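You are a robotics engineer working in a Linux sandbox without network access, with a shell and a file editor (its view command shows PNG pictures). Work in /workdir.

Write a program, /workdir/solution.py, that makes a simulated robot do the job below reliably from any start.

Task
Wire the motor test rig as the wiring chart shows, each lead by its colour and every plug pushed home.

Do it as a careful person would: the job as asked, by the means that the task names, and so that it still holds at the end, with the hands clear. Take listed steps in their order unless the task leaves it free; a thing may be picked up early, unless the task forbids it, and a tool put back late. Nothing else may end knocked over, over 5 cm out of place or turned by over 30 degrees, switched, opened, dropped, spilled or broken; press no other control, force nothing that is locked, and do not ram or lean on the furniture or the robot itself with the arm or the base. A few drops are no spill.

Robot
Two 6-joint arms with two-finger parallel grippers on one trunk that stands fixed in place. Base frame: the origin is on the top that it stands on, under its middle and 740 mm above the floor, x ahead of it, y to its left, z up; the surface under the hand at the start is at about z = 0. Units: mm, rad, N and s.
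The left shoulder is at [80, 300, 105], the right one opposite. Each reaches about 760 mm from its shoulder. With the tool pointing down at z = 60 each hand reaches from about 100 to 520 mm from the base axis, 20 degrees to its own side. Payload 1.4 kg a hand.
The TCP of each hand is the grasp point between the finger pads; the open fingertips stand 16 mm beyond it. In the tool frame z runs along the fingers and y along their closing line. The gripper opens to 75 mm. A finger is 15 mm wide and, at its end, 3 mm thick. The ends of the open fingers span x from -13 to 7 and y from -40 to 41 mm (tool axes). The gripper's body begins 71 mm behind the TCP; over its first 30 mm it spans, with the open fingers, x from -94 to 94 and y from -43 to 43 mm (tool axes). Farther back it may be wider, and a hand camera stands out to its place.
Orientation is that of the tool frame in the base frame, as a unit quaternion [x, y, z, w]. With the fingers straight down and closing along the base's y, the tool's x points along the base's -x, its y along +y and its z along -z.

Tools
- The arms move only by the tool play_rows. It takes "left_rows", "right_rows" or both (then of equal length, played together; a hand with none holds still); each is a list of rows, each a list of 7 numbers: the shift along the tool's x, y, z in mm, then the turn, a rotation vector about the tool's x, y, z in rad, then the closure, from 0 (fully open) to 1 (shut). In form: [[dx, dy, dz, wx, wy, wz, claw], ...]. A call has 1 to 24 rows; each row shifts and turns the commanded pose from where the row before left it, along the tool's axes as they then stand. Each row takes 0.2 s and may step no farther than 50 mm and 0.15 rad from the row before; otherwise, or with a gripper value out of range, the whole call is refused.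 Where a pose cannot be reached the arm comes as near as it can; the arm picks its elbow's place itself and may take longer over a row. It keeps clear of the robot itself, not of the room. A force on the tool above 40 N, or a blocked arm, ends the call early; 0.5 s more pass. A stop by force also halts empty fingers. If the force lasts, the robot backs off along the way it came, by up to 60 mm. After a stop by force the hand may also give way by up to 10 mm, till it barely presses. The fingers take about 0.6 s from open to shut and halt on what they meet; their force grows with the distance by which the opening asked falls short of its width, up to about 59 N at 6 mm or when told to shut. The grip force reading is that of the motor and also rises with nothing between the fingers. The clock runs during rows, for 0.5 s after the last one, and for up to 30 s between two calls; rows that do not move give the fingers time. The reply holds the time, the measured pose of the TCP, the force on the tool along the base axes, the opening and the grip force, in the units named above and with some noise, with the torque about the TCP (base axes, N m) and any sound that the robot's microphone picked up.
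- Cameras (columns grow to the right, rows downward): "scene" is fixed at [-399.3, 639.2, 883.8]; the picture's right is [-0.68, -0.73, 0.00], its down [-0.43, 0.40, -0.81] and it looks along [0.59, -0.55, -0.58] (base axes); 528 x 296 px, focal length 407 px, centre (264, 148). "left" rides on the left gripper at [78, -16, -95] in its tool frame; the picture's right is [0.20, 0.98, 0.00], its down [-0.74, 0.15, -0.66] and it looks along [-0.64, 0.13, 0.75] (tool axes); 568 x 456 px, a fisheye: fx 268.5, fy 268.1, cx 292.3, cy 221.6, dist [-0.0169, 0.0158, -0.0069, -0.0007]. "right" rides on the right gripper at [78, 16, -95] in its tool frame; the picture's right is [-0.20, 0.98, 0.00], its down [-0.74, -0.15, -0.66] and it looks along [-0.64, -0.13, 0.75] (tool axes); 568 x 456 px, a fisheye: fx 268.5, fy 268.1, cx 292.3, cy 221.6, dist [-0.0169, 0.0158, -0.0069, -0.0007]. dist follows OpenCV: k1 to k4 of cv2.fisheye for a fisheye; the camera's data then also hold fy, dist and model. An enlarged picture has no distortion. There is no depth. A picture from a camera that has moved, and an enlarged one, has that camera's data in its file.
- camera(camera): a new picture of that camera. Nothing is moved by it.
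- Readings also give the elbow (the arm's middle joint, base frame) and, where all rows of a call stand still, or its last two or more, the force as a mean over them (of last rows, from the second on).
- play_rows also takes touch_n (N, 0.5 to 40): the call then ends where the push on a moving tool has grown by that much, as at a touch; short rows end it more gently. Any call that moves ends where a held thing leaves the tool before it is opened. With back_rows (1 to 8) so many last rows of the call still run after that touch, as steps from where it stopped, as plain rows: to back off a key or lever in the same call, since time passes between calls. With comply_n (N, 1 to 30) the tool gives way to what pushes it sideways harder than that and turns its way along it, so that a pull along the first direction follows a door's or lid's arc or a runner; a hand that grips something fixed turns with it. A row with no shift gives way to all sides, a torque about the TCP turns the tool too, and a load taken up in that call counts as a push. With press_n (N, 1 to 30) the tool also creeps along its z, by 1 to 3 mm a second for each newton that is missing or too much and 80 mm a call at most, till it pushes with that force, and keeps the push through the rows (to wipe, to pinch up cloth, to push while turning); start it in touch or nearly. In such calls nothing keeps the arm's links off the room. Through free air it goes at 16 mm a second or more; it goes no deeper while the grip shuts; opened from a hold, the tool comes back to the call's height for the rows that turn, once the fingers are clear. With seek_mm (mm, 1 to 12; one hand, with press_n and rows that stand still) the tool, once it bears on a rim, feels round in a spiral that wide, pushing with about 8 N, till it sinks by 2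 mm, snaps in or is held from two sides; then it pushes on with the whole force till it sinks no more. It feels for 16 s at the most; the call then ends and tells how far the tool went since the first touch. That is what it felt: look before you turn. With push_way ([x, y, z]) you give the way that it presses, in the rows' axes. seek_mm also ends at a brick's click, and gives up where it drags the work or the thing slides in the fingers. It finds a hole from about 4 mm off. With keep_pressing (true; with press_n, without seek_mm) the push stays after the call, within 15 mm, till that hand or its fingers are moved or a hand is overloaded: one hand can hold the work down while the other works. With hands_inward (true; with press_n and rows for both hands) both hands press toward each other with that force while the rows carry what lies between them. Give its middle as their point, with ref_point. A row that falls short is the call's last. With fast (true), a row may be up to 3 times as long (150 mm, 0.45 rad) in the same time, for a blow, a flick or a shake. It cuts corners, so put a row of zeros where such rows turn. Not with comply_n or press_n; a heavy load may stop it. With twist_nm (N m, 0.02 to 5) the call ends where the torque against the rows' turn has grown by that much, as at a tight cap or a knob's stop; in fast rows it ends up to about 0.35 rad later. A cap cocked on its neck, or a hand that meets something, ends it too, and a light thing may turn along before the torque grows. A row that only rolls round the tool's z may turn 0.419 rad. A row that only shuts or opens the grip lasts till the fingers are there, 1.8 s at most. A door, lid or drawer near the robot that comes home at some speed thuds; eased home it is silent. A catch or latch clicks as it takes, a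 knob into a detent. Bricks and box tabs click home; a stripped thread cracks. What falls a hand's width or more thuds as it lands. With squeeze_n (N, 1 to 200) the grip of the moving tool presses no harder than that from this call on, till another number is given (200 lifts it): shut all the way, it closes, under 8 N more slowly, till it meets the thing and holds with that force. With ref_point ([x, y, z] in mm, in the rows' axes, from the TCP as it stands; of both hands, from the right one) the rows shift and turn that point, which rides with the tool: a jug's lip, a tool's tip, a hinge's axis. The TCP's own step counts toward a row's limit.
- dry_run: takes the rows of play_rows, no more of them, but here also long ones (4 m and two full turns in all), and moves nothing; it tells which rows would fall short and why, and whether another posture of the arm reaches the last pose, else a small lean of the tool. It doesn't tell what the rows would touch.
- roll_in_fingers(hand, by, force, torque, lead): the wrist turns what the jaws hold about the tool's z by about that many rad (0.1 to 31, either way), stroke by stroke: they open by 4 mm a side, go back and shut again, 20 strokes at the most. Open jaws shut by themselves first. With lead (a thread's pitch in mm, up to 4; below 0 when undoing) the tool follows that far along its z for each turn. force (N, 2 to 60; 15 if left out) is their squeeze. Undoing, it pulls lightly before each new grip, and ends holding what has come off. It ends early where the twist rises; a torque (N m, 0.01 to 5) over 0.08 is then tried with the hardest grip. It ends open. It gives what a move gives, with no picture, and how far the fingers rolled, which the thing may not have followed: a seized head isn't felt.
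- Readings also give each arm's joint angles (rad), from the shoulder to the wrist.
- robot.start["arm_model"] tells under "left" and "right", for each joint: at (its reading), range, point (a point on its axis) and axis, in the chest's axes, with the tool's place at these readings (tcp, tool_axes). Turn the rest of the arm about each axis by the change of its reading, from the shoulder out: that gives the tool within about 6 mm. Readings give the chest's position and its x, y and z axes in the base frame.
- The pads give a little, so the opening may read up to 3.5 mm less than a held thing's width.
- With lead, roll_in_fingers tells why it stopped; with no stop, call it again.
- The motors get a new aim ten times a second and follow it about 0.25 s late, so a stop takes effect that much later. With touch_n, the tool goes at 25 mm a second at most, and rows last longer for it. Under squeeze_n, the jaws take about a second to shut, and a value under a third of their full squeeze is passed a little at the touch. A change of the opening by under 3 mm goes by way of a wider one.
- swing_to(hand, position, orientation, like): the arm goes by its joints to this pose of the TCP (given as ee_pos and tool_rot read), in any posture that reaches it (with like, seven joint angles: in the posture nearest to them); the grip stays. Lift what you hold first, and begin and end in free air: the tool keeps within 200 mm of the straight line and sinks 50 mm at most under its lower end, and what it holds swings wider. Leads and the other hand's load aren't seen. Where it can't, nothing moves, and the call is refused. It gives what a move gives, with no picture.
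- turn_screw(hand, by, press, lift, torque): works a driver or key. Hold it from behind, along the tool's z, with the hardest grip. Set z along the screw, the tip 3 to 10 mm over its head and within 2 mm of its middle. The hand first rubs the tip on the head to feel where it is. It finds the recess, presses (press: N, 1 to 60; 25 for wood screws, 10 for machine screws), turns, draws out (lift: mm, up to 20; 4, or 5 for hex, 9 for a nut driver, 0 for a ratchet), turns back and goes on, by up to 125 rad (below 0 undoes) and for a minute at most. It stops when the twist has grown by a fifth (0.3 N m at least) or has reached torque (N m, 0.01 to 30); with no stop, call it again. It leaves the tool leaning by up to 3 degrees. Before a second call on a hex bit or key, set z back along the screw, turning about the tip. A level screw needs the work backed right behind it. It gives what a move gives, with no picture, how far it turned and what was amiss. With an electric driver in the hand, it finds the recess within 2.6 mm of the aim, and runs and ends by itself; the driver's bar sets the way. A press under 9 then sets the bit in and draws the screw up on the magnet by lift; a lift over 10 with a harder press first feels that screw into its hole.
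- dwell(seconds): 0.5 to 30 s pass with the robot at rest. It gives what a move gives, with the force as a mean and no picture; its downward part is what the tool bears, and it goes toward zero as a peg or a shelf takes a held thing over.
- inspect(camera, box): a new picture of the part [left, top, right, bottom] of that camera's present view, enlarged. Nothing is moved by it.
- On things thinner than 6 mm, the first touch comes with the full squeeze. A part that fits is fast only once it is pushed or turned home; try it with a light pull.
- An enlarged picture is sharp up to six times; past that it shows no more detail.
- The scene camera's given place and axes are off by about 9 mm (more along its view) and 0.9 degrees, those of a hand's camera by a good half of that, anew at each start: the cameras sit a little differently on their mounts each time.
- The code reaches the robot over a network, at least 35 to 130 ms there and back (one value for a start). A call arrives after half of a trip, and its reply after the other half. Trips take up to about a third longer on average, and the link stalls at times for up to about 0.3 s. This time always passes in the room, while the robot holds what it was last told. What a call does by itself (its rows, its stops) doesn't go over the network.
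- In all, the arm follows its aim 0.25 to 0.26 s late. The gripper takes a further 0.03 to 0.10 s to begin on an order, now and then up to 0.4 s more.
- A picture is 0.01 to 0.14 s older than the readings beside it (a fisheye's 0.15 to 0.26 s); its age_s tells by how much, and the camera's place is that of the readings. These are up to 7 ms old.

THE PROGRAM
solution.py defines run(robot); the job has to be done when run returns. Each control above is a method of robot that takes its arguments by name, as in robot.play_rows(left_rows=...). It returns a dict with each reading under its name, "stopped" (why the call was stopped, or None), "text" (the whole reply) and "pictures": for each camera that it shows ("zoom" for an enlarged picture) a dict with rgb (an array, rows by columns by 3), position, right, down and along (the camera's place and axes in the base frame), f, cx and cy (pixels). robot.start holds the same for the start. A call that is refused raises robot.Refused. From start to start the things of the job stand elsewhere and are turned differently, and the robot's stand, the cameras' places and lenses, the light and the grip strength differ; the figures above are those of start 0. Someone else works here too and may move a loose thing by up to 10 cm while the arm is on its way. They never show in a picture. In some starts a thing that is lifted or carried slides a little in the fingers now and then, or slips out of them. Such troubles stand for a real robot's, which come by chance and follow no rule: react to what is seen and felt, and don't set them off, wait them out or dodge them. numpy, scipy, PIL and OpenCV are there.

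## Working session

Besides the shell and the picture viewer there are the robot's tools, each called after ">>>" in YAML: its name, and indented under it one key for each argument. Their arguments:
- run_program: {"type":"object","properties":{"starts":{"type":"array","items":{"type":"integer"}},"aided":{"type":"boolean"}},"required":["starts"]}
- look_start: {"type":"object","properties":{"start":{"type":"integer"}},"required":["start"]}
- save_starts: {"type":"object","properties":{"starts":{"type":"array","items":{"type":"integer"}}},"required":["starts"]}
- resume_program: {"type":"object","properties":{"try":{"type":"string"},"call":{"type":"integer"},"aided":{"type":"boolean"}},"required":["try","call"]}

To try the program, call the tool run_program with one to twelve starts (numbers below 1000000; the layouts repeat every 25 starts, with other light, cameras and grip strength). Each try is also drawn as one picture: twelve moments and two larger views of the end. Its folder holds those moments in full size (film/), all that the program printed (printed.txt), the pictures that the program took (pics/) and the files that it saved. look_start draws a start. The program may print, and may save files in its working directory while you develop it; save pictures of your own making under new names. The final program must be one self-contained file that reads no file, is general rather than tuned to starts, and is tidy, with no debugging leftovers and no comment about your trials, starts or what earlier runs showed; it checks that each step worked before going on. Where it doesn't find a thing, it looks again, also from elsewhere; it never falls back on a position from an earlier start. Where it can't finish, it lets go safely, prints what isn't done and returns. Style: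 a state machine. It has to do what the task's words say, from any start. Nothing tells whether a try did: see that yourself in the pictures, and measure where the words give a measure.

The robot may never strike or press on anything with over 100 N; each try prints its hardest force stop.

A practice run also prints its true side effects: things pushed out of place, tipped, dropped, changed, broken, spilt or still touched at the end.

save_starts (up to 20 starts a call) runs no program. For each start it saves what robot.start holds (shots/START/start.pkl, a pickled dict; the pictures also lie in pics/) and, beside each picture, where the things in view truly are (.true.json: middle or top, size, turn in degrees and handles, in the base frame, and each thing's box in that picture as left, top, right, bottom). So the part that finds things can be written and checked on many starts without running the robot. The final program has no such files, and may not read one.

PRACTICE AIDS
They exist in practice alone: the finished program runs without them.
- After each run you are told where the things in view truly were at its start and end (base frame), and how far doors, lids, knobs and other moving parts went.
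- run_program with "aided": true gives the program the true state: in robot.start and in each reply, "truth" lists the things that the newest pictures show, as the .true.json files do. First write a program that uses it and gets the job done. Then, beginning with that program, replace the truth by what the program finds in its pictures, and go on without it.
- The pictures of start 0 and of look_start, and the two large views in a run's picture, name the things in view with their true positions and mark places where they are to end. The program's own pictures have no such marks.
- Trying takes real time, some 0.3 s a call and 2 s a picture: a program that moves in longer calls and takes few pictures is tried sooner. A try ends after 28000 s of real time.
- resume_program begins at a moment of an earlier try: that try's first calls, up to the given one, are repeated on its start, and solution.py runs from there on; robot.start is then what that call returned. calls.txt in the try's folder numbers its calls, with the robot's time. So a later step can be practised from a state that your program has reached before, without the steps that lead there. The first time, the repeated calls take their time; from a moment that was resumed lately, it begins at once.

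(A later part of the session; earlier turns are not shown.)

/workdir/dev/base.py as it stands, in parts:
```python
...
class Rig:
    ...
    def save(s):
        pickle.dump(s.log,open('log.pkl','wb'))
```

>>> run_program:
  starts: [0,3,7]

```text
start 0: the program ran to its end; ended at 945 s after 812 calls; force stops 1, the hardest at 56 N; side effects: none; picture: runs/011_start0/film.png
truly, at the start (base frame, mm): red lead middle [291.0, 144.0, 4.0]; red plug middle [415.0, 137.0, 6.0], turned -107.0 degrees; red plug middle [396.0, 80.0, 6.0], turned -109.0 degrees; black lead middle [224.0, 207.0, 3.0]; black plug middle [335.0, 275.0, 6.0], turned -69.0 degrees; black plug middle [341.0, 216.0, 6.0], turned -70.0 degrees; orange lead middle [252.0, -19.0, 4.0]; orange plug middle [327.0, 34.0, 6.0], turned -74.0 degrees; orange plug middle [343.0, -24.0, 6.0], turned -76.0 degrees; yellow lead middle [247.0, -370.0, 4.0]; yellow plug middle [355.0, -356.0, 6.0], turned -96.0 degrees; yellow plug middle [357.0, -408.0, 6.0], turned -98.0 degrees; blue lead middle [244.0, -95.0, 5.0]; blue plug middle [359.0, -104.0, 6.0], turned -107.0 degrees; blue plug middle [348.0, -161.0, 6.0], turned -109.0 degrees; green lead middle [260.0, -315.0, 3.0]
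truly, at the end (base frame, mm): red lead middle [340.0, 109.0, 17.0]; red plug middle [432.0, 245.0, 46.0], turned -90.0 degrees; black lead middle [370.0, 59.0, 36.0]; black plug middle [432.0, 204.0, 46.0], turned -88.0 degrees; black plug middle [434.0, -61.0, 46.0], turned -90.0 degrees; orange lead middle [361.0, -71.0, 20.0]; orange plug middle [367.0, 42.0, 9.0], turned -63.0 degrees; orange plug middle [432.0, -63.0, 12.0], turned -39.0 degrees; yellow lead middle [336.0, -224.0, 27.0]; yellow plug middle [434.0, -127.0, 46.0], turned -90.0 degrees; yellow plug middle [432.0, -325.0, 46.0], turned -90.0 degrees; blue lead middle [363.0, -246.0, 37.0]; blue plug middle [434.0, -167.0, 46.0], turned -91.0 degrees; blue plug middle [433.0, -405.0, 46.0], turned -91.0 degrees; green lead middle [372.0, -258.0, 34.0]; green plug middle [434.0, -207.0, 46.0], turned -90.0 degrees
 7.9 [ 7.91 -0.42 -0.39  0.07  0.   -0.1 ] [-4.5, 1.4, -1.7] False 
791 914s r push 6 short 5.7 [ 5.66 -0.87 -0.2  -0.05 -0.21 -0.13] [-5.5, 0.3, -3.6] False 
792 916s r push 8 short 0.2 [ 0.38 -0.71 -0.03  0.14  0.61 -0.31] [-4.5, 2.0, -5.4] False 
793 917s r push 10 short 0 [-2.4  -0.67 -0.37  0.04  0.72 -0.34] [-12.1, 2.5, -5.0] False 
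794 919s r push 13 short 0 [-3.5  -0.96 -0.48  0.15  0.46 -0.31] [-12.6, 1.6, -5.2] False 
795 921s r push 16 short 0 [-8.01 -0.45 -0.47 -0.13  1.79 -0.48] [-14.4, 4.1, -10.5] True 
796 922s r push 20 short 0 [-9.02 -0.56 -1.13 -0.18  2.12 -0.73] [-16.6, 2.6, -8.5] True 
799 925s r pushed [-3.47 -0.68  1.26 -0.08  0.61 -0.37] [ 3.61  0.86 -0.99] [2.0, -1.7, -0.8] True STOP stopped in row 7 (right hand): the arm was blocked; the commanded pose is now the measured
799 925s r STATE release motor 3 STOP stopped in row 7 (right hand): the arm was blocked; the commanded pose is now the measured
804 930s r seated [-0.88  0.52 -0.01  9.9  -0.2  -1.03] 0.99 87 5 
804 930s r STATE choose motor 3 
804 930s r pairs [] 
804 930s r STATE scan motor 3 
806 932s r over orange 8 [(array([ -12.73, -308.34]), -112, 0.55)] 
808 934s r over orange 15 [(array([  -2.2 , -322.68]), 38, 0.54), (array([ -95.61, -213.95]), 98, 0.5), (array([ -96.  , -358.55]), -90, 0.5), (array([ -11.2 , -294.27]), 105, 0.47), (array([ -52.59, -187.47]), 23, 0.47)] 
810 937s r over orange 57 [(array([  -9.61, -293.12]), 98, 0.65), (array([ -53.27, -186.63]), 45, 0.6), (array([ -18.73, -366.77]), -112, 0.49), (array([ -90.  , -227.01]), 90, 0.48), (array([ -96.  , -369.71]), -90, 0.48)] 
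810 937s r STATE choose motor 3 
810 937s r pairs [('tester OUT', array([  -6., -293.]), 90, np.float64(8.6))] 
810 937s r tester OUT [] 
810 937s r STATE scan motor 3 
810 937s r STATE choose motor 3 
810 937s r pairs [('tester OUT', array([  -6., -293.]), 90, np.float64(8.6))] 
810 937s r tester OUT [] 
810 937s r STATE scan motor 3 
810 937s r STATE choose motor 3 
810 937s r pairs [('tester OUT', array([  -6., -293.]), 90, np.float64(8.6))] 
810 937s r tester OUT [] 
810 937s r STATE scan motor 3 
810 937s r STATE choose motor 3 
810 937s r pairs [('tester OUT', array([  -6., -293.]), 90, np.float64(8.6))] 
810 937s r tester OUT [] 
810 937s r STATE scan motor 3 
810 937s r STATE choose motor 3 
810 937s r pairs [('tester OUT', array([  -6., -293.]), 90, np.float64(8.6))] 
810 937s r tester OUT [] 
810 937s r STATE finish motor 3 
Not done: the orange lead is not in tester OUT.

start 3: the program ran to its end; ended at 1666 s after 1596 calls; force stops 7, the hardest at 49 N; side effects: none; picture: runs/011_start3/film.png
truly, at the start (base frame, mm): red lead middle [230.0, 101.0, 3.0]; red plug middle [348.0, 137.0, 6.0], turned -87.0 degrees; red plug middle [352.0, 77.0, 6.0], turned -87.0 degrees; black lead middle [299.0, 179.0, 3.0]; black plug middle [416.0, 197.0, 6.0], turned -86.0 degrees; black plug middle [420.0, 137.0, 6.0], turned -86.0 degrees; orange lead middle [249.0, -8.0, 3.0]; orange plug middle [340.0, 6.0, 6.0], turned -100.0 degrees; orange plug middle [329.0, -53.0, 6.0], turned -100.0 degrees; yellow lead middle [197.0, -332.0, 3.0]; yellow plug middle [311.0, -321.0, 6.0], turned -100.0 degrees; yellow plug middle [301.0, -380.0, 6.0], turned -100.0 degrees; blue lead middle [331.0, -77.0, 6.0]; blue plug middle [416.0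, 7.0, 6.0], turned -95.0 degrees; blue plug middle [411.0, -53.0, 6.0], turned -95.0 degrees; green lead middle [272.0, -162.0, 3.0]
truly, at the end (base frame, mm): red lead middle [299.0, 80.0, 15.0]; red plug middle [333.0, 257.0, 7.0], turned -38.0 degrees; red plug middle [434.0, -21.0, 46.0], turned -90.0 degrees; black lead middle [311.0, 189.0, 11.0]; black plug middle [432.0, 205.0, 46.0], turned -90.0 degrees; black plug middle [422.0, 137.0, 6.0], turned -86.0 degrees; orange lead middle [346.0, 72.0, 31.0]; orange plug middle [430.0, 117.0, 45.0], turned -90.0 degrees; orange plug middle [430.0, 27.0, 46.0], turned -90.0 degrees; yellow lead middle [338.0, -232.0, 24.0]; yellow plug middle [434.0, -127.0, 46.0], turned -90.0 degrees; yellow plug middle [433.0, -325.0, 46.0], turned -90.0 degrees; blue lead middle [330.0, -449.0, 14.0]; blue plug middle [293.0, -337.0, 6.0], turned -52.0 degrees; blue plug middle [433.0, -405.0, 46.0], turned -90.0 degrees; green lead middle [336.0, -288.0, 24.0]
06] [-9.4, 1.4, -1.7] False 
1568 1632s l push 8 short 2.3 [ 2.27  0.02  0.01  0.07 -0.15  0.05] [-5.7, -0.7, 2.2] False 
1569 1633s l push 10 short 0.5 [ 0.55 -0.09 -0.05 -0.12 -0.03 -0.13] [-11.8, 3.6, 0.8] False 
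1570 1634s l push 13 short 0 [-2.95  0.07 -0.34 -0.04  0.55 -0.34] [-9.4, -1.2, -1.0] True 
1571 1636s l push 16 short 0 [-3.98 -0.46 -0.36  0.13  0.65 -0.53] [-15.4, -0.3, 0.7] True 
1572 1638s l push 20 short 0 [-4.76 -0.46 -0.63  0.26  1.01 -0.49] [-14.0, -3.5, 1.3] True 
1575 1639s l pushed [-0.52  0.16  0.72 -0.57  1.07 -0.13] [ 0.72 -0.01 -0.33] [-24.1, 3.3, -2.6] True 
1575 1639s l STATE release controller IN 
1580 1646s l seated [-3.97  1.16  0.11  6.72  0.19 -3.56] 0.29 25 6 
1580 1646s l STATE choose controller IN 
1580 1646s l pairs [('controller -', array([ -8., -88.]), 15, np.float64(12.7))] 
1580 1646s l controller - [(np.float64(2.2), 'left')] 
1580 1646s l STATE find controller - 
1582 1650s l over black 44 [(array([-19.21, -94.04]), 7, 0.88)] 
1582 1650s l STATE grasp controller - 
1585 1652s l hover [-10.63 -90.29   5.49] 14 0.72 41 28 [ 2.31  0.79 -0.01] 
1585 1652s l way 3.7 True 0.018712379 
1588 1654s l low [-0.63 -0.2  -0.  ] 0.24 14 1 err [ 1.98 -1.55 -1.19] 
1590 1657s l shut err [ 7.59 -7.09 -3.62] 9.7 
1590 1657s l STATE carry controller - 
1591 1658s l STATE check_grip controller - STOP stopped in row 3 (left hand): the held thing left the tool; the commanded pose is now the 
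1591 1658s l STATE let_go controller - STOP stopped in row 3 (left hand): the held thing left the tool; the commanded pose is now the 
1594 1662s l over black 40 [(array([  -9.1 , -108.64]), 0, 0.94)] 
1594 1662s l STATE choose controller - 
1594 1662s l pairs [] 
1594 1662s l STATE scan controller - 
1594 1662s l STATE choose controller - 
1594 1662s l pairs [] 
1594 1662s l STATE scan controller - 
1594 1662s l STATE choose controller - 
1594 1662s l pairs [] 
1594 1662s l STATE scan controller - 
1594 1662s l STATE choose controller - 
1594 1662s l pairs [] 
1594 1662s l STATE scan controller - 
1594 1662s l STATE choose controller - 
1594 1662s l pairs [] 
1594 1662s l STATE scan controller - 
1594 1662s l STATE choose controller - 
1594 1662s l pairs [] 
1594 1662s l STATE scan controller - 
1594 1662s l STATE choose controller - 
1594 1662s l pairs [] 
1594 1662s l STATE scan controller - 
1594 1662s l STATE choose controller - 
1594 1662s l pairs [] 
1594 1662s l STATE finish controller - 
Not done: the black lead is not in controller -.

start 7: the program ran to its end; ended at 1261 s after 1090 calls; force stops 1, the hardest at 41 N; side effects: none; picture: runs/011_start7/film.png
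truly, at the start (base frame, mm): red lead middle [241.0, -57.0, 3.0]; red plug middle [326.0, 34.0, 6.0], turned -57.0 degrees; red plug middle [358.0, -17.0, 6.0], turned -57.0 degrees; black lead middle [279.0, 71.0, 3.0]; black plug middle [383.0, 139.0, 6.0], turned -71.0 degrees; black plug middle [403.0, 82.0, 6.0], turned -71.0 degrees; orange lead middle [253.0, -128.0, 6.0]; orange plug middle [335.0, -96.0, 6.0], turned -90.0 degrees; orange plug middle [343.0, -155.0, 6.0], turned -89.0 degrees; yellow lead middle [248.0, -395.0, 5.0]; yellow plug middle [355.0, -423.0, 6.0], turned -122.0 degrees; yellow plug middle [331.0, -477.0, 6.0], turned -119.0 degrees; blue lead middle [297.0, -153.0, 3.0]; blue plug middle [417.0, -167.0, 6.0], turned -111.0 degrees; blue plug middle [392.0, -222.0, 6.0], turned -105.0 degrees; green lead middle [309.0, -335.0, 4.0]
truly, at the end (base frame, mm): red lead middle [338.0, 12.0, 23.0]; red plug middle [434.0, 145.0, 46.0], turned -90.0 degrees; red plug middle [434.0, -121.0, 46.0], turned -90.0 degrees; black lead middle [278.0, 73.0, 3.0]; black plug middle [383.0, 139.0, 6.0], turned -71.0 degrees; black plug middle [398.0, 95.0, 6.0], turned -64.0 degrees; orange lead middle [354.0, -54.0, 26.0]; orange plug middle [429.0, 13.0, 46.0], turned -74.0 degrees; orange plug middle [430.0, -73.0, 46.0], turned -90.0 degrees; yellow lead middle [375.0, -369.0, 57.0]; yellow plug middle [432.0, -425.0, 46.0], turned -90.0 degrees; yellow plug middle [432.0, -228.0, 46.0], turned -89.0 degrees; blue lead middle [352.0, -364.0, 23.0]; blue plug middle [433.0, -267.0, 46.0], turned -90.0 degrees; blue plug middle [434.0, -505.0, 46.0], turned -90.0 degrees; green lead middle [379.0, -428.0, 66.0]
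.42), (array([-242.66,  655.53]), 75, 0.42)] 
1042 1208s l over black 0 [(array([-246.  ,  604.78]), -90, 0.48), (array([-117.68,  436.89]), -98, 0.42)] 
1042 1208s l STATE choose motor 3 
1042 1208s l pairs [('motor 3', array([-120., -549.]), 9, np.float64(12.5))] 
1042 1208s l motor 3 [(np.float64(0.3), 'right')] 
1044 1215s r STATE find motor 3 
1046 1217s r over black 40 [(array([-133.68, -986.44]), -98, 0.46)] 
1046 1217s r over blue 40 [(array([-119.21, -547.97]), 7, 0.99), (array([-166.46, -554.99]), -165, 0.44)] 
1046 1217s r STATE grasp motor 3 
1049 1219s r hover [-118.26 -546.28    5.53] 10 0.72 43 47 [1.8  0.41 0.02] 
1049 1219s r way 0.0 True 0.0 
1052 1222s r low [ 1.73 -5.15  0.03] 1.0 59 45 err [ 3.18  3.63 -3.24] 
1054 1225s r shut err [ 0.92  2.41 -0.59] 9.9 
1054 1225s r STATE carry motor 3 
1055 1228s r STATE check_grip motor 3 
1057 1228s r staged err [-1.2   0.21 -1.03  0.02  0.2  -0.27] 10 
1057 1228s r in hand [ 0.44 -0.06  0.42  0.09  1.63  0.22] 0.94 16 
1057 1228s r STATE line_up motor 3 
1059 1229s r miss [14.67  1.17 -1.96] [ 0.45 -0.36 -0.22] 2 
1062 1231s r miss [6.15 0.88 0.14] [ 0.26  0.54 -0.39] 9 
1065 1232s r miss [ 2.29  1.3  -0.93] [0.16 0.15 0.05] 9 
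1068 1234s r miss [ 4.27 -0.76  1.65] [-0.05 -0.17 -0.01] 9 
1071 1235s r miss [ 4.06 -0.58  0.83] [ 0.03 -0.07  0.12] 9 
1072 1236s r STATE push motor 3 
1073 1238s r push 2 short 11.7 [11.69 -0.95 -0.06  0.08 -0.1   0.01] [-3.0, 1.0, -1.0] False 
1074 1239s r push 4 short 8.0 [ 8.11 -0.53 -0.74 -0.06  0.47 -0.37] [-4.8, 2.1, -1.5] False 
1075 1241s r push 6 short 4.0 [ 4.09 -0.72  0.95 -0.05  0.23 -0.38] [-2.5, -0.9, -1.1] False 
1076 1242s r push 8 short 0 [-0.36 -1.12  0.71  0.02  0.42 -0.59] [-7.0, 1.8, -4.9] False 
1077 1244s r push 10 short 0 [-2.05 -1.01  0.3  -0.23  0.42 -0.54] [-6.8, 0.2, -3.0] False 
1078 1245s r push 13 short 0 [-3.49 -1.46  0.42 -0.23  1.13 -0.54] [-6.8, -1.7, 0.8] False 
1079 1247s r push 16 short 0 [-7.74 -1.38  0.22  0.12  2.09 -1.03] [-7.8, -0.4, -5.5] True 
1080 1248s r push 20 short 0 [-8.94 -2.05 -0.16  0.04  2.09 -1.17] [-10.1, -4.2, -1.5] True 
1083 1250s r pushed [-5.22  0.56  2.05 -0.46  1.73 -1.12] [ 5.56  0.01 -1.31] [-18.5, -0.2, -5.8] True 
1083 1250s r STATE release motor 3 
1088 1257s r seated [-5.15 -1.21 -0.23  4.47  0.46  0.34] 0.96 85 0 
1088 1257s r STATE choose motor 3 
1088 1257s r pairs [] 
1088 1257s r STATE finish motor 3 
Not done: the black lead is not in supply -.
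Not done: the black lead is not in controller -.
```

```bash
cd /workdir; sed -n 1,150p runs/011_start0/printed.txt | cut -c1-190
```

```text
0 0s l STATE survey None 
6 7s l left [260, 125, 196] [457.97 252.63   0.03] [-7.79  1.04  5.42] 
13 17s l right [330, 234, 257] [442.3  242.12  -0.  ] [-4.41  4.15 -6.03] 
14 20s l STATE scan None 
16 22s r over yellow 167 [(array([ -75.21, -654.65]), -8, 0.99), (array([ -77.21, -602.65]), -8, 0.95), (array([-121.92, -644.03]), 158, 0.41)] 
16 22s r over blue 167 [(array([ -86.08, -409.9 ]), -22, 0.96), (array([-129.17, -390.51]), 150, 0.4)] 
16 22s r over green 167 [(array([ -98.83, -474.51]), 30, 1.0), (array([ -66.83, -520.51]), 30, 0.99)] 
18 26s r over black 228 [(array([-113.34, -872.96]), 105, 0.55)] 
18 26s r over orange 228 [(array([ -88.07, -264.23]), 15, 0.75)] 
18 26s r over yellow 228 [(array([ -75.21, -655.11]), -8, 0.98), (array([ -77.1 , -601.42]), 0, 0.92), (array([-214.79, -637.74]), 172, 0.45)] 
18 26s r over blue 228 [(array([ -73.54, -350.76]), -15, 0.99), (array([ -83.54, -408.76]), -15, 0.97)] 
18 26s r over green 228 [(array([ -98.83, -474.97]), 30, 1.0), (array([ -68.83, -522.97]), 30, 1.0)] 
20 29s r over red 262 [(array([ -35.54, -166.59]), -15, 0.98), (array([ -15.54, -110.59]), -15, 0.95)] 
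20 29s r over orange 262 [(array([ -84.07, -264.05]), 15, 1.0), (array([-102.07, -206.05]), 15, 0.96), (array([-126.7 , -279.43]), -150, 0.44)] 
20 29s r over yellow 262 [(array([ -75.21, -656.93]), -8, 0.93), (array([ -77.1 , -601.25]), 0, 0.91), (array([-192.79, -589.57]), 172, 0.45), (array([-170.79, -641.57]), 172, 0.43)] 
20 29s r over blue 262 [(array([ -75.54, -350.59]), -15, 0.98), (array([ -86.08, -412.19]), -22, 0.97)] 
20 29s r over green 262 [(array([ -98.83, -476.8 ]), 30, 0.99), (array([ -68.83, -522.8 ]), 30, 0.99)] 
24 38s l over red 196 [(array([ -35.54, -167.41]), -15, 0.98), (array([ -17.54, -109.41]), -15, 0.96)] 
24 38s l over black 196 [(array([-88.08, -19.13]), 23, 0.77), (array([-94.83,  42.38]), 30, 0.69), (array([-137.17,   17.48]), -150, 0.41), (array([-132.46,  -35.41]), -165, 0.4)] 
24 38s l over orange 196 [(array([-102.07, -206.87]), 15, 1.0), (array([ -84.07, -264.87]), 15, 0.97), (array([-128.35, -272.07]), 180, 0.43)] 
24 38s l over blue 196 [(array([ -75.54, -351.41]), -15, 0.99), (array([ -85.54, -409.41]), -15, 0.98)] 
24 38s l over green 196 [(array([-150.94,   88.01]), -112, 0.42)] 
26 41s l over red 161 [(array([ -17.54, -110.17]), -15, 0.98), (array([ -38.08, -169.77]), -22, 0.96)] 
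26 41s l over black 161 [(array([-92.08, -23.9 ]), 23, 0.91), (array([-94.08,  38.1 ]), 23, 0.89)] 
26 41s l over orange 161 [(array([-102.07, -207.64]), 15, 0.93), (array([ -84.07, -265.64]), 15, 0.8), (array([-136.24, -273.22]), 172, 0.41)] 
26 41s l STATE choose None 
26 41s l pairs [('supply +', array([ -19., -111.]), -17, np.float64(0.8)), ('controller +', array([ -39., -168.]), -19, np.float64(1.3)), ('supply -', array([-97.,  38.]), 25, np.float64(1.3
26 41s l controller C [(np.float64(0.3), 'right')] 
28 48s r STATE find controller C 
30 50s r over red 231 [(array([ -32.08, -157.14]), 23, 0.44)] 
30 50s r over black 231 [(array([-115.34, -863.61]), 105, 0.52)] 
30 50s r over orange 231 [(array([ -84.07, -262.88]), 15, 0.71)] 
30 50s r over yellow 231 [(array([ -75.21, -655.76]), -8, 0.96), (array([ -77.21, -603.76]), -8, 0.91), (array([-216.9 , -642.07]), 180, 0.48)] 
30 50s r over blue 231 [(array([ -73.54, -351.41]), -15, 0.98), (array([ -86.08, -411.01]), -22, 0.96)] 
30 50s r over green 231 [(array([ -98.83, -475.62]), 30, 1.0), (array([ -68.83, -521.62]), 30, 0.99)] 
30 50s r STATE grasp controller C 
33 54s r hover [ -98.53 -474.97    5.52] 30 0.97 70 238 [1.06 0.23 0.02] 
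33 54s r way 0.0 True 0.0 
36 56s r low [ 0.15 -0.05  0.01] 0.87 52 235 err [-0.67  0.4  -1.02] 
38 59s r shut err [-0.2  -0.59 -0.53] 9.9 
38 59s r STATE carry controller C 
39 62s r STATE check_grip controller C 
41 62s r staged err [ 0.86  0.58 -0.09 -0.44 -0.25 -0.44] 239 
41 62s r in hand [ 0.13 -0.18  0.41 -0.05 -0.54  0.42] 0.95 20 
41 62s r STATE line_up controller C 
43 64s r miss [14.76 -0.39  1.42] [-0.56 -0.07 -0.09] 216 
46 65s r miss [ 7.53 -0.66 -0.12] [-0.15  0.09 -0.01] 240 
49 67s r miss [ 3.59 -0.57 -0.9 ] [ 0.09  0.11 -0.13] 239 
52 68s r miss [ 3.64 -0.47 -0.68] [0.05 0.03 0.09] 240 
55 70s r miss [5.04 0.49 1.19] [ 0.08 -0.06 -0.01] 241 
56 71s r STATE push controller C 
57 72s r push 2 short 11.8 [11.81  0.3  -0.61  0.19  0.19  0.02] [-2.3, -0.4, -1.3] False 
58 74s r push 4 short 8.8 [ 8.82  0.57  0.24 -0.01 -0.07 -0.15] [-2.9, 0.3, -2.7] False 
59 76s r push 6 short 4.2 [4.26 0.5  0.05 0.05 0.28 0.1 ] [-0.9, 0.3, -1.8] False 
60 77s r push 8 short 1.3 [ 1.28  0.51 -0.27  0.05 -0.19 -0.01] [-7.6, -1.1, -3.3] False 
61 79s r push 10 short 0 [-0.63  0.62 -0.73  0.2  -0.2  -0.09] [-6.0, 0.2, 0.9] False 
62 80s r push 13 short 0 [-4.39  0.63 -0.57  0.16  0.62  0.13] [-9.6, -0.1, -4.7] True 
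63 82s r push 16 short 0 [-5.71  0.61 -1.08  0.18  1.19  0.14] [-15.0, -1.0, -4.4] True 
64 84s r push 20 short 0 [-6.89  0.83 -1.32  0.19  1.44  0.14] [-9.8, 1.7, 1.5] True 
67 87s r pushed [-0.71  0.2   0.57  0.34 -0.4  -0.24] [ 0.62 -0.18 -0.72] [2.3, 2.0, -0.7] True STOP stopped in row 7 (right hand): the arm was blocked; the commanded pose is now the measure
67 87s r STATE release controller C STOP stopped in row 7 (right hand): the arm was blocked; the commanded pose is now the measured
72 91s r seated [-1.18 -0.13 -0.    1.17 -0.12 -0.11] 1.0 89 231 
72 91s r STATE choose controller C 
72 91s r pairs [('supply +', array([ -19., -111.]), -17, np.float64(0.8)), ('controller +', array([ -39., -168.]), -19, np.float64(1.3)), ('supply -', array([-97.,  38.]), 25, np.float64(1.3
72 91s r supply + [(np.float64(0.3), 'left'), (np.float64(3.8), 'right')] 
74 97s l STATE find supply + 
76 100s l over red 176 [(array([ -15.54, -110.96]), -15, 0.98), (array([ -37.54, -166.96]), -15, 0.97)] 
76 100s l over black 176 [(array([-90.08, -22.68]), 23, 0.92), (array([-96.08,  37.32]), 23, 0.89)] 
76 100s l over orange 176 [(array([-104.07, -208.42]), 15, 0.95), (array([ -88.07, -266.42]), 15, 0.89)] 
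76 100s l STATE grasp supply + 
79 103s l hover [ -17.22 -111.48    5.54] -18 0.99 69 179 [1.66 0.3  0.04] 
79 103s l way 0.0 True 0.0 
82 106s l low [-0.92 -0.01  0.01] 0.93 57 166 err [ 0.21 -2.2  -1.62] 
84 108s l shut err [-0.42  1.21 -0.36] 9.9 
84 108s l STATE carry supply + 
85 112s l STATE check_grip supply + 
87 112s l staged err [-1.27  3.56  1.23  0.26  0.37 -0.35] 86 
87 112s l in hand [ 0.19 -0.15  0.01 -0.01  0.5  -0.18] 0.92 22 
87 112s l STATE line_up supply + 
89 114s l miss [14.95  4.29 -0.45] [ 0.5  -0.03  0.04] 60 
92 115s l miss [ 6.88 -1.36  0.69] [-0.12  0.08 -0.28] 69 
95 116s l miss [ 3.12 -0.09 -0.67] [-0.03  0.26  0.17] 68 
98 118s l miss [ 3.24 -0.17 -0.67] [-0.04  0.28  0.16] 68 
101 119s l miss [ 4.35 -0.24 -0.56] [-0.08  0.3   0.2 ] 68 
102 121s l STATE push supply + 
103 122s l push 2 short 12.2 [12.19  0.29  1.13  0.07 -0.18 -0.24] [-2.2, 0.2, -0.8] False 
104 124s l push 4 short 9.0 [ 9.02 -0.71  0.24  0.05  0.18 -0.24] [-3.1, 0.1, -1.1] False 
105 125s l push 6 short 4.1 [ 4.26 -0.61 -0.25  0.05  0.53 -0.34] [-3.9, -1.1, -5.2] False 
106 127s l push 8 short 1.1 [ 1.12 -0.76 -0.08 -0.07  0.17 -0.27] [-12.0, 0.5, 1.3] False 
107 129s l push 10 short 0 [-0.21 -1.11 -0.34  0.03 -0.04 -0.24] [-11.6, -1.7, 2.0] False 
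108 130s l push 13 short 0 [-4.13 -1.07 -0.49 -0.1   0.75 -0.27] [-16.7, 0.2, -3.1] True 
109 132s l push 16 short 0 [-4.69 -1.08 -1.11 -0.17  1.   -0.05] [-14.3, 0.9, 0.6] True 
110 134s l push 20 short 0 [-5.49 -0.89 -1.33 -0.18  1.11 -0.05] [-20.7, 0.0, -1.9] True 
113 136s l pushed [ 1.35 -0.52 -0.06 -0.48 -0.37  0.96] [-1.43  0.26 -0.09] [0.7, 0.0, 0.7] True STOP stopped in row 7 (left hand): the arm was blocked (hand on something outside); the comma
113 136s l STATE release supply + STOP stopped in row 7 (left hand): the arm was blocked (hand on something outside); the command
118 141s l seated [ 2.92 -0.02  0.13 -5.03 -0.11 -0.76] 0.59 51 65 
118 141s l STATE choose supply + 
118 141s l pairs [('controller +', array([ -38., -168.]), -19, np.float64(2.7)), ('supply -', array([-98.,  38.]), 25, np.float64(1.2)), ('controller -', array([-94., -23.]), 21, np.float64(
118 141s l supply - [(np.float64(0.0), 'left')] 
118 141s l STATE find supply - 
120 146s l over red 100 [(array([ -39.54, -165.31]), -15, 0.97)] 
120 146s l over black 100 [(array([-63.21,  -0.29]), 7, 0.82), (array([-91.54,  37.36]), 15, 0.82)] 
120 146s l STATE grasp supply - 
123 149s l hover [-96.71  34.16   5.48] 12 0.99 70 52 [ 0.48  0.11 -0.02] 
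123 149s l way 0.0 True 0.0 
126 151s l low [ 0.18 -0.04 -0.  ] 0.87 53 52 err [ 0.76 -0.02 -1.71] 
128 154s l shut err [-0.13 -0.49 -0.75] 9.9 
128 154s l STATE carry supply - 
129 157s l STATE check_grip supply - 
131 157s l staged err [-1.63 -1.48  1.39 -0.16 -0.31  0.05] 105 
131 157s l in hand [ 0.38  0.39  0.45 -0.07  0.41  0.84] 0.95 21 
131 157s l STATE line_up supply - 
133 159s l miss [14.22 -0.31  1.04] [ 0.1  -0.27  0.17] 80 
136 160s l miss [ 7.84  0.88 -0.69] [-0.08  0.07  0.19] 88 
139 162s l miss [ 3.18 -1.07 -0.45] [-0.01  0.29 -0.26] 86 
142 163s l miss [ 3.48 -0.69 -0.67] [-0.15  0.28  0.03] 87 
145 165s l miss [ 3.82  0.43 -0.35] [ 0.08 -0.13  0.1 ] 90 
145 165s l STATE push supply - 
146 167s l push 2 short 11.0 [10.92 -0.32  0.18  0.13 -0.13 -0.12] [-1.6, 0.2, -1.2] False 
147 168s l push 4 short 8.0 [ 8.04 -0.01  0.41 -0.24  0.33 -0.11] [-2.8, 0.0, -1.9] False 
148 170s l push 6 short 3.8 [ 3.84 -0.63  0.18 -0.29  0.33 -0.36] [-4.9, 1.1, -3.2] False 
149 172s l push 8 short 0.5 [ 0.51 -0.88 -0.13 -0.37  0.08 -0.5 ] [-10.6, 0.4, -1.7] False 
150 173s l push 10 short 0 [-0.45 -0.74 -0.05 -0.34  0.33 -0.61] [-10.6, -0.1, 1.3] False 
151 175s l push 13 short 0 [-4.24 -0.66 -0.13 -0.28  1.14 -0.47] [-11.3, 0.5, -1.2] True 
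152 176s l push 16 short 0 [-5.03 -0.81 -0.61 -0.26  1.14 -0.58] [-16.7, 0.8, -3.6] True 
153 178s l push 20 short 0 [-5.8  -0.93 -0.77 -0.24  1.49 -0.69] [-23.5, 1.9, -3.2] True 
156 181s l pushed [ 0.05 -0.13  0.67 -0.29  0.06 -0.21] [-0.04  0.27 -0.64] [-0.3, -0.6, -0.6] True STOP stopped in row 7 (left hand): the arm was blocked (hand on something outside); the co
156 181s l STATE release supply - STOP stopped in row 7 (left hand): the arm was blocked (hand on something outside); the command
161 186s l seated [-1.33  0.08 -0.12  2.84 -0.1  -0.11] 0.66 59 93 
161 186s l STATE choose supply - 
161 186s l pairs [('controller +', array([ -41., -167.]), -17, np.float64(2.6)), ('controller -', array([-63.,  -2.]), 4, np.float64(5.6)), ('tester OUT', array([-104., -207.]), 17, np.float
161 186s l controller IN [(np.float64(0.0), 'left'), (np.float64(0.3), 'right')] 
161 186s l STATE find controller IN 
163 189s l over red 157 [(array([ -37.54, -165.55]), -15, 0.97), (array([-137.17,  -20.66]), -150, 0.54)] 
163 189s l over black 157 [(array([-86.46,   6.45]), -165, 0.74)] 
163 189s l over orange 157 [(array([ -88.07, -265.01]), 15, 1.0), (array([-104.07, -207.01]), 15, 0.99)] 
163 189s l over blue 157 [(array([ -73.54, -351.55]), -15, 0.99), (array([ -83.54, -409.55]), -15, 0.96)] 
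163 189s l STATE grasp controller IN 
166 192s l hover [ -87.65 -265.06    6.01] 14 0.99 72 112 [1.08 0.2  0.01] 
166 192s l way 0.0 True 1.6036709e-05 
169 195s l low [0.91 0.88 0.01] 0.73 48 99 err [ 0.25 -0.55 -1.88] 
171 198s l shut err [ 0.66 -0.63 -0.89] 10.9 
171 198s l STATE carry controller IN 
172 200s l STATE check_grip controller IN 
174 200s l staged err [-0.96  0.73 -2.   -0.23 -0.17 -0.27] 143 
174 200s l in hand [-0.26  0.21  0.03 -0.03 -0.8  -0.15] 0.61 14 
174 200s l STATE line_up controller IN 
176 202s l miss [16.28  1.65  0.48] [ 0.1  -0.37  0.29] 176 
179 203s l miss [ 8.03  0.04 -0.57] [-0.23 -0.17  0.17] 191 
179 203s l STATE push controller IN 
```

View /workdir/runs/011_start0/film.png

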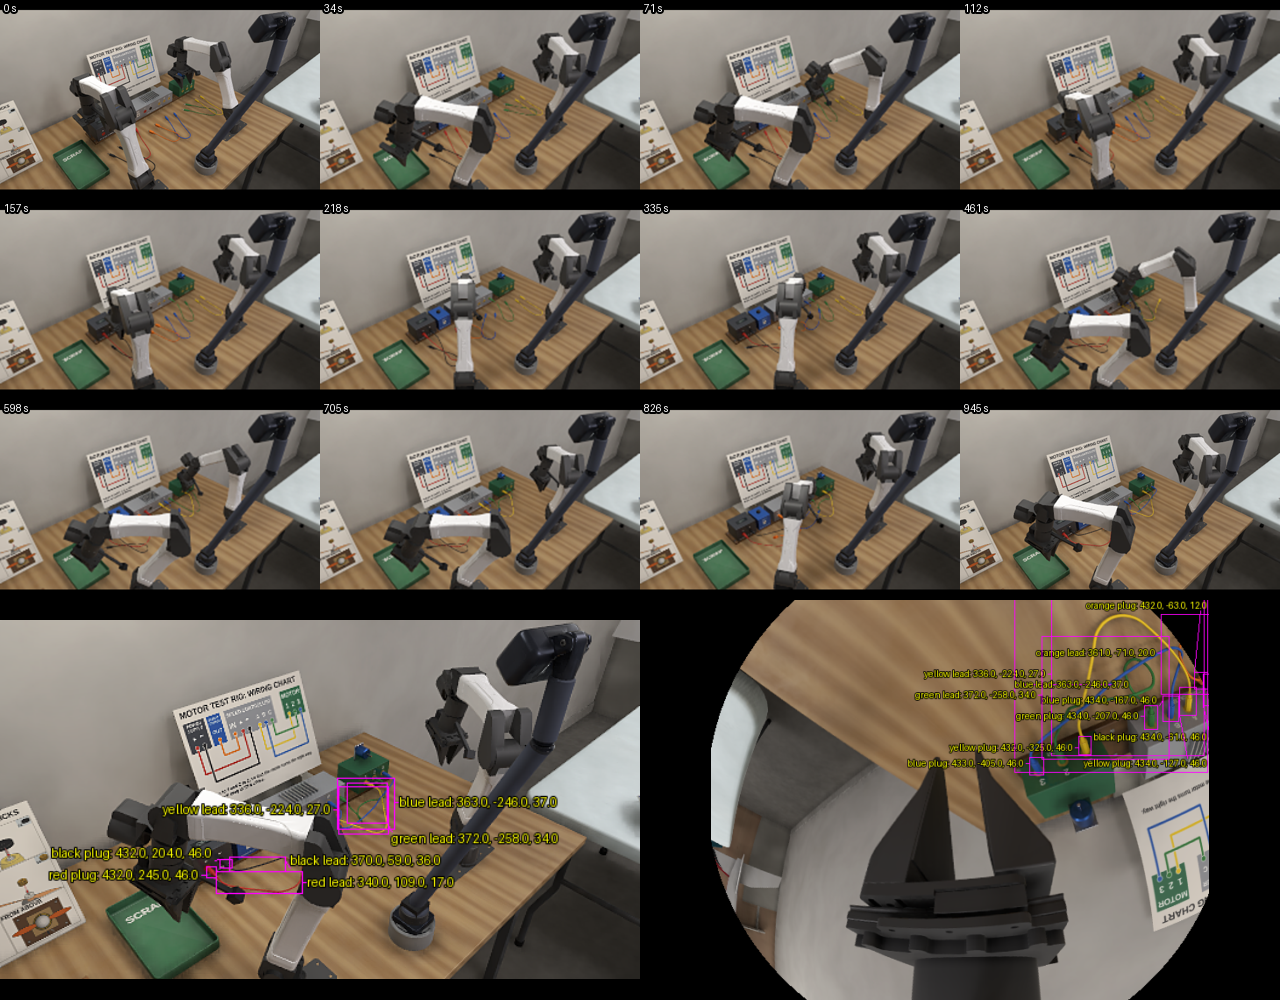

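```bash
cd /workdir && for r in 0 3 7; do ls -l --time-style=+%H:%M runs/011_start$r/{solution.py,calls.pkl,printed.txt,film.png} | awk '{print $6,$7}' | tr '\n' ' '; ls runs/011_start$r/pics | wc -l; done; du -sh runs; df -h /workdir | tail -1; grep -v " over \|pairs\| miss \| push [0-9]\|staged err\| way \|shut err\|STATE \(grasp\|carry\|check_grip\|line_up\|push\|choose\|release\)" runs/011_start0/printed.txt | sed -n '28,140p' | cut -c1-170
```

```text
09:53 runs/011_start0/calls.pkl 00:00 runs/011_start0/film.png 09:53 runs/011_start0/printed.txt 09:19 runs/011_start0/solution.py 718
10:16 runs/011_start3/calls.pkl 00:00 runs/011_start3/film.png 10:16 runs/011_start3/printed.txt 09:19 runs/011_start3/solution.py 1378
10:02 runs/011_start7/calls.pkl 00:00 runs/011_start7/film.png 10:02 runs/011_start7/printed.txt 09:19 runs/011_start7/solution.py 952
907M	runs
/dev/vda        252G  3.2G   78G   4% /
166 192s l hover [ -87.65 -265.06    6.01] 14 0.99 72 112 [1.08 0.2  0.01] 
169 195s l low [0.91 0.88 0.01] 0.73 48 99 err [ 0.25 -0.55 -1.88] 
174 200s l in hand [-0.26  0.21  0.03 -0.03 -0.8  -0.15] 0.61 14 
190 218s l pushed [-2.21  0.03  1.44 -1.03  2.07  0.19] [ 2.67  0.12 -0.64] [-25.3, 4.5, -4.2] True 
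195 224s l seated [-8.23  0.2  -0.48  1.51 -0.6  -0.2 ] 0.81 67 19 
195 224s l controller B [(np.float64(1.1), 'left'), (np.float64(0.3), 'right')] 
197 230s r STATE find controller B 
202 238s r hover [ -58.   -371.08    5.5 ] -54 0.89 64 88 [2.25 0.06 0.  ] 
205 240s r low [-0.89 -0.85 -0.02] 0.71 44 72 err [-2.24  3.44 -1.91] 
210 247s r in hand [-0.55 -0.23 -0.38  0.02 -0.48  0.12] 0.95 20 
236 271s r pushed [-2.68  0.21  1.01  0.15  1.39  0.4 ] [ 2.97 -0.4  -0.47] [-17.9, 1.8, -1.1] True 
241 278s r seated [-4.59  0.24 -0.37 -0.25  0.48 -0.07] 1.0 90 19 
241 278s r controller - [(np.float64(0.3), 'left')] 
243 284s l STATE find controller - 
248 291s l hover [-54.65  12.69   5.49] 36 0.36 24 15 [0.84 3.72 0.  ] 
248 291s l controller + [(np.float64(0.0), 'left'), (np.float64(0.3), 'right')] 
248 291s l STATE find controller + 
253 298s l hover [ -39.5  -167.4     5.53] -21 1.0 56 100 [0.73 0.34 0.03] 
256 300s l low [ 0.15  0.73 -0.  ] 0.91 51 100 err [-6.67  0.08 -0.13] 
261 306s l in hand [ 0.19 -0.01 -0.03  0.03  0.61  0.2 ] 0.92 24 
287 330s l pushed [ 0.92 -0.08  1.02 -1.06  1.24  0.49] [-0.66  0.16 -0.64] [-19.8, -1.4, 0.2] False 
290 333s l in hand [-0.01  0.08 -0.04  0.04  0.49 -0.31] 0.81 21 
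312 354s l pushed [ 0.48 -0.12  0.95 -0.96  1.46  0.59] [-0.17  0.13 -0.5 ] [-22.8, 1.0, -0.9] False 
315 358s l in hand [ 0.03 -0.04 -0.12  0.07  0.55 -0.23] 0.8 20 
341 382s l pushed [ 0.36  0.11  2.07 -0.98  1.22  0.53] [-0.1  -0.07 -0.39] [-18.3, -2.7, -1.0] False 
344 385s l in hand [ 0.   -0.04 -0.16 -0.01  0.49 -0.13] 0.85 22 
369 407s l pushed [-0.39 -0.23 -0.76 -1.24  1.33  0.32] [ 0.67  0.39 -0.12] [-24.8, 3.7, -0.7] True 
374 414s l seated [ 0.71  0.37  0.07 -1.57  0.56 -2.28] 0.17 14 7 
374 414s l tester OUT [(np.float64(0.0), 'left'), (np.float64(0.3), 'right')] 
374 414s l STATE find tester OUT 
379 420s l hover [ -37.23 -186.62    6.  ] 33 0.01 1 82 [-0.37 -1.1  -0.  ] 
379 420s l controller - [] 
379 420s l controller A [(np.float64(0.3), 'right')] 
381 429s r STATE find controller A 
386 434s r hover [ -78.87 -603.23    5.53] -11 0.99 72 24 [-0.99 -0.9   0.03] 
389 436s r low [ 0.66 -1.37  0.  ] 0.79 48 19 err [ 1.05 -0.53 -1.11] 
394 443s r in hand [ 0.09  0.06 -0.1  -0.03  1.56 -0.03] 0.94 15 
420 468s r pushed [-0.64  0.01  1.04  0.83  1.57  0.07] [ 0.94 -0.2  -0.39] [-16.6, 1.2, -1.1] True 
425 475s r seated [-3.05  0.49  0.01 -0.65 -0.28  0.03] 0.72 65 16 
425 475s r motor 2 [(np.float64(0.0), 'right')] 
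425 475s r STATE find motor 2 
430 483s r hover [ -52.23 -540.07    5.49] -23 0.97 70 23 [ 0.1  -1.23 -0.01] 
433 485s r low [-0.26  0.34 -0.01] 0.79 48 17 err [-0.21  0.09 -2.16] 
438 490s r in hand [ 0.15  0.11 -0.06 -0.03  0.31 -0.25] 1.0 19 
454 510s r pushed [ 1.65 -0.04 -0.33 -0.56 -0.09  0.33] [-1.67  0.02  0.3 ] [0.2, -0.4, 0.9] True STOP stopped in row 7 (right hand): the arm was blocked; the commanded p
459 514s r seated [-1.61  0.01 -0.03  1.02 -0.27 -0.19] 0.79 71 93 
459 514s r motor 1 [(np.float64(0.0), 'right')] 
459 514s r STATE find motor 1 
464 524s r hover [ -98.05 -623.04    5.53] -68 0.74 54 47 [2.01 0.07 0.03] 
467 526s r low [6.14 5.97 0.02] 0.59 34 40 err [-4.69 -3.38 -5.59] 
472 533s r in hand [-1.14 -0.17 -0.62  0.14 -0.08 -0.05] 0.97 29 
488 552s r pushed [ 3.38  0.44  0.16 -0.02 -0.61  0.27] [-3.55 -0.52 -0.35] [0.6, -0.5, 2.3] False STOP stopped in row 7 (right hand): the arm was blocked (hand on someth
491 555s r in hand [-0.36  0.01  0.07  0.04  0.41  0.23] 0.97 29 
516 578s r pushed [ 3.01  0.82 -0.39 -0.07 -0.81 -0.01] [-3.22 -0.8   0.14] [2.1, 0.4, 3.1] False STOP stopped in row 7 (right hand): the arm was blocked (hand on somethi
519 581s r in hand [-0.26  0.02  0.11  0.07  0.26  0.03] 0.97 29 
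545 605s r pushed [ 1.92  0.25  1.16  0.08 -0.48 -0.04] [-2.05 -0.27 -0.01] [2.2, 0.1, 1.9] False STOP stopped in row 7 (right hand): the arm was blocked (hand on somethi
548 608s r in hand [-0.33 -0.06  0.08  0.09  0.42 -0.25] 0.97 29 
567 628s r pushed [ 2.77  0.24 -0.79  0.29 -0.42  0.07] [-2.87 -0.33 -0.64] [1.1, -0.2, 3.9] False STOP stopped in row 7 (right hand): the arm was blocked (hand on someth
570 631s r in hand [-0.23  0.03  0.24  0.06 -0.44 -0.1 ] 0.97 29 
570 631s r STATE set_down motor 1 
573 636s r STATE let_go motor 1 
576 638s r motor 3 [(np.float64(5.3), 'left'), (np.float64(0.0), 'right')] 
576 638s r STATE find motor 3 
579 649s r motor 1 [(np.float64(0.0), 'right')] STOP stopped in row 10 (right hand): the force on the tool passed its limit at 56 N (the readin
579 649s r STATE find motor 1 STOP stopped in row 10 (right hand): the force on the tool passed its limit at 56 N (the readin
584 659s r hover [-161.69 -584.98    5.54] -59 0.97 69 39 [ 2.9  -0.02  0.04] 
587 661s r low [ 0.55 -0.11  0.02] 0.84 46 40 err [ 1.32  1.14 -1.37] 
592 667s r in hand [-0.34 -0.4   0.19  0.07 -0.71  0.21] 0.95 20 
617 691s r pushed [-0.91  0.96  0.72 -0.02  0.12 -0.31] [ 0.94 -0.84 -0.67] [0.2, -0.9, -0.6] True STOP stopped in row 7 (right hand): the arm was blocked (hand on someth
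622 696s r seated [-1.87 -0.09  0.22 14.93 -0.03  0.52] 0.83 73 33 
622 696s r motor 3 [(np.float64(5.9), 'left'), (np.float64(0.0), 'right')] 
622 696s r STATE find motor 3 
624 702s r controller - [] 
624 702s r STATE scan motor 3 
630 711s r tester OUT [(np.float64(0.3), 'left'), (np.float64(0.0), 'right')] 
630 711s r STATE find tester OUT 
635 717s r hover [ -45.85 -179.24    5.99] 31 0.95 77 77 [ 1.48  0.38 -0.01] 
638 720s r low [ 0.34  0.99 -0.01] 0.72 39 52 err [ 0.8   1.52 -1.65] 
643 725s r in hand [ 0.75  0.06  0.38  0.08  2.   -0.31] 0.47 9 
643 725s r in hand [ 1.77 -0.04 -0.56  0.01  2.89 -0.23] 0.53 10 
643 725s r STATE set_down tester OUT 
646 730s r STATE let_go tester OUT 
649 734s r controller - [(np.float64(2.5), 'left')] 
651 740s l STATE find controller - 
653 741s l tester OUT [(np.float64(9.0), 'left'), (np.float64(1.9), 'right')] 
655 745s r STATE find tester OUT 
657 749s r motor 3 [(np.float64(5.9), 'left'), (np.float64(0.0), 'right')] 
657 749s r STATE find motor 3 
659 756s r tester OUT [(np.float64(0.3), 'left'), (np.float64(0.0), 'right')] 
659 756s r STATE find tester OUT 
664 762s r hover [-116.88  -99.98    6.02] 12 0.47 38 54 [8.36 0.07 0.02] 
667 765s r low [2.36 0.07 0.01] 0.54 42 53 err [-4.71 49.91 -1.42] 
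670 770s r controller - [(np.float64(0.3), 'left')] 
672 776s l STATE find controller - 
677 782s l hover [-56.84  32.33   5.47] 62 0.72 50 16 [-0.41 -0.54 -0.02] 
680 784s l low [ 2.49 -0.6  -0.01] 0.69 31 17 err [ 3.27 -0.22 -3.71] 
685 792s l in hand [ 0.64  0.13  1.33  0.05 -1.54  0.47] 1.0 18 
711 815s l pushed [-4.37 -0.82  1.13 -1.01  1.58 -0.99] [ 4.66  1.44 -0.44] [-21.7, 4.2, -4.4] True 
716 821s l seated [ 3.31  0.51  0.16  5.35  1.17 -3.31] 0.04 3 4 
716 821s l motor 3 [(np.float64(5.0), 'left'), (np.float64(0.3), 'right')] 
718 830s r STATE find motor 3 
723 836s r hover [ -87.67 -447.58    5.51] -56 0.79 62 0 [1.66 0.05 0.02] 
726 838s r low [-4.29 -0.83  0.01] 0.6 37 20 err [-8.31 31.57  0.15] 
729 843s r STATE scan motor 3 
743 859s l motor 3 [(np.float64(5.0), 'left'), (np.float64(0.3), 'right')] 
745 864s r STATE find motor 3 
750 871s r hover [-100.08 -448.28    5.51] -60 0.84 62 6 [ 1.33 -0.66  0.01] 
753 873s r low [-0.88 -1.18  0.  ] 0.66 45 0 err [-4.42  8.22 -2.4 ] 
755 876s r STATE set_down motor 3 
758 882s r STATE let_go motor 3 
761 885s r motor 3 [(np.float64(0.0), 'right')] 
761 885s r STATE find motor 3 
766 893s r hover [ -94.93 -651.33    5.52] -51 0.96 69 33 [ 1.99 -0.21  0.02] 
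```

```bash
cd /workdir && cat > dev/sheet.py <<'E'
# sheet.py run n1 n2 ... | a-b   [-c cols] [-w width] [-k zoom|wide]
import sys,glob,argparse,os
from PIL import Image, ImageDraw
p=argparse.ArgumentParser();p.add_argument('run');p.add_argument('n',nargs='+');p.add_argument('-c',type=int,default=4);p.add_argument('-w',type=int,default=380);p.add_argument('-k',default='');p.add_argument('-o',default='/workdir/tmp/a.png')
a=p.parse_args()
fs={int(os.path.basename(f).split('_')[0]):f for f in glob.glob(f'/workdir/runs/{a.run}/pics/*.png')}
if a.k: fs={n:f for n,f in fs.items() if ('zoom' in f)==(a.k=='zoom')}
sel=[]
for n in a.n:
    if '-' in n: lo,hi=map(int,n.split('-')); sel+=[k for k in sorted(fs) if lo<=k<=hi]
    else: sel.append(max(k for k in fs if k<=int(n)))
ims=[]
for k in sel:
    im=Image.open(fs[k]).convert('RGB'); im=im if 'scene' in fs[k] else im.rotate(180); im=im.resize((a.w,int(im.height*a.w/im.width)),Image.LANCZOS)
    ImageDraw.Draw(im).text((3,3),os.path.basename(fs[k]),fill=(255,255,0)); ims.append(im)
h=max(i.height for i in ims); W=Image.new('RGB',(a.w*min(a.c,len(ims)),h*((len(ims)+a.c-1)//a.c)))
for k,i in enumerate(ims): W.paste(i,(k%a.c*a.w,k//a.c*h))
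W.save(a.o)
E
ls runs/011_start0/pics | grep png | sed -n '10,30p' | tr '\n' ' '; sed -n 28,34p runs/011_start0/calls.txt | cut -c1-150; python3 dev/sheet.py 011_start0 163 197 201 209 245 250 376 383 461 626 728 810 -k wide -c 3 -w 500
```

```text
020_right.png 022_right.png 025_right.png 030_left.png 033_left.png 038_right.png 041_right.png 042_zoom.png 044_right.png 045_zoom.png 050_right.png 051_zoom.png 053_right.png 056_right.png 057_zoom.png 059_right.png 060_zoom.png 062_right.png 063_zoom.png 065_right.png 066_zoom.png 28 47.5 s play_rows
29 50.0 s play_rows
30 50.1 s camera
31 53.9 s play_rows
32 54.0 s camera
33 54.2 s inspect
34 56.2 s play_rows
```

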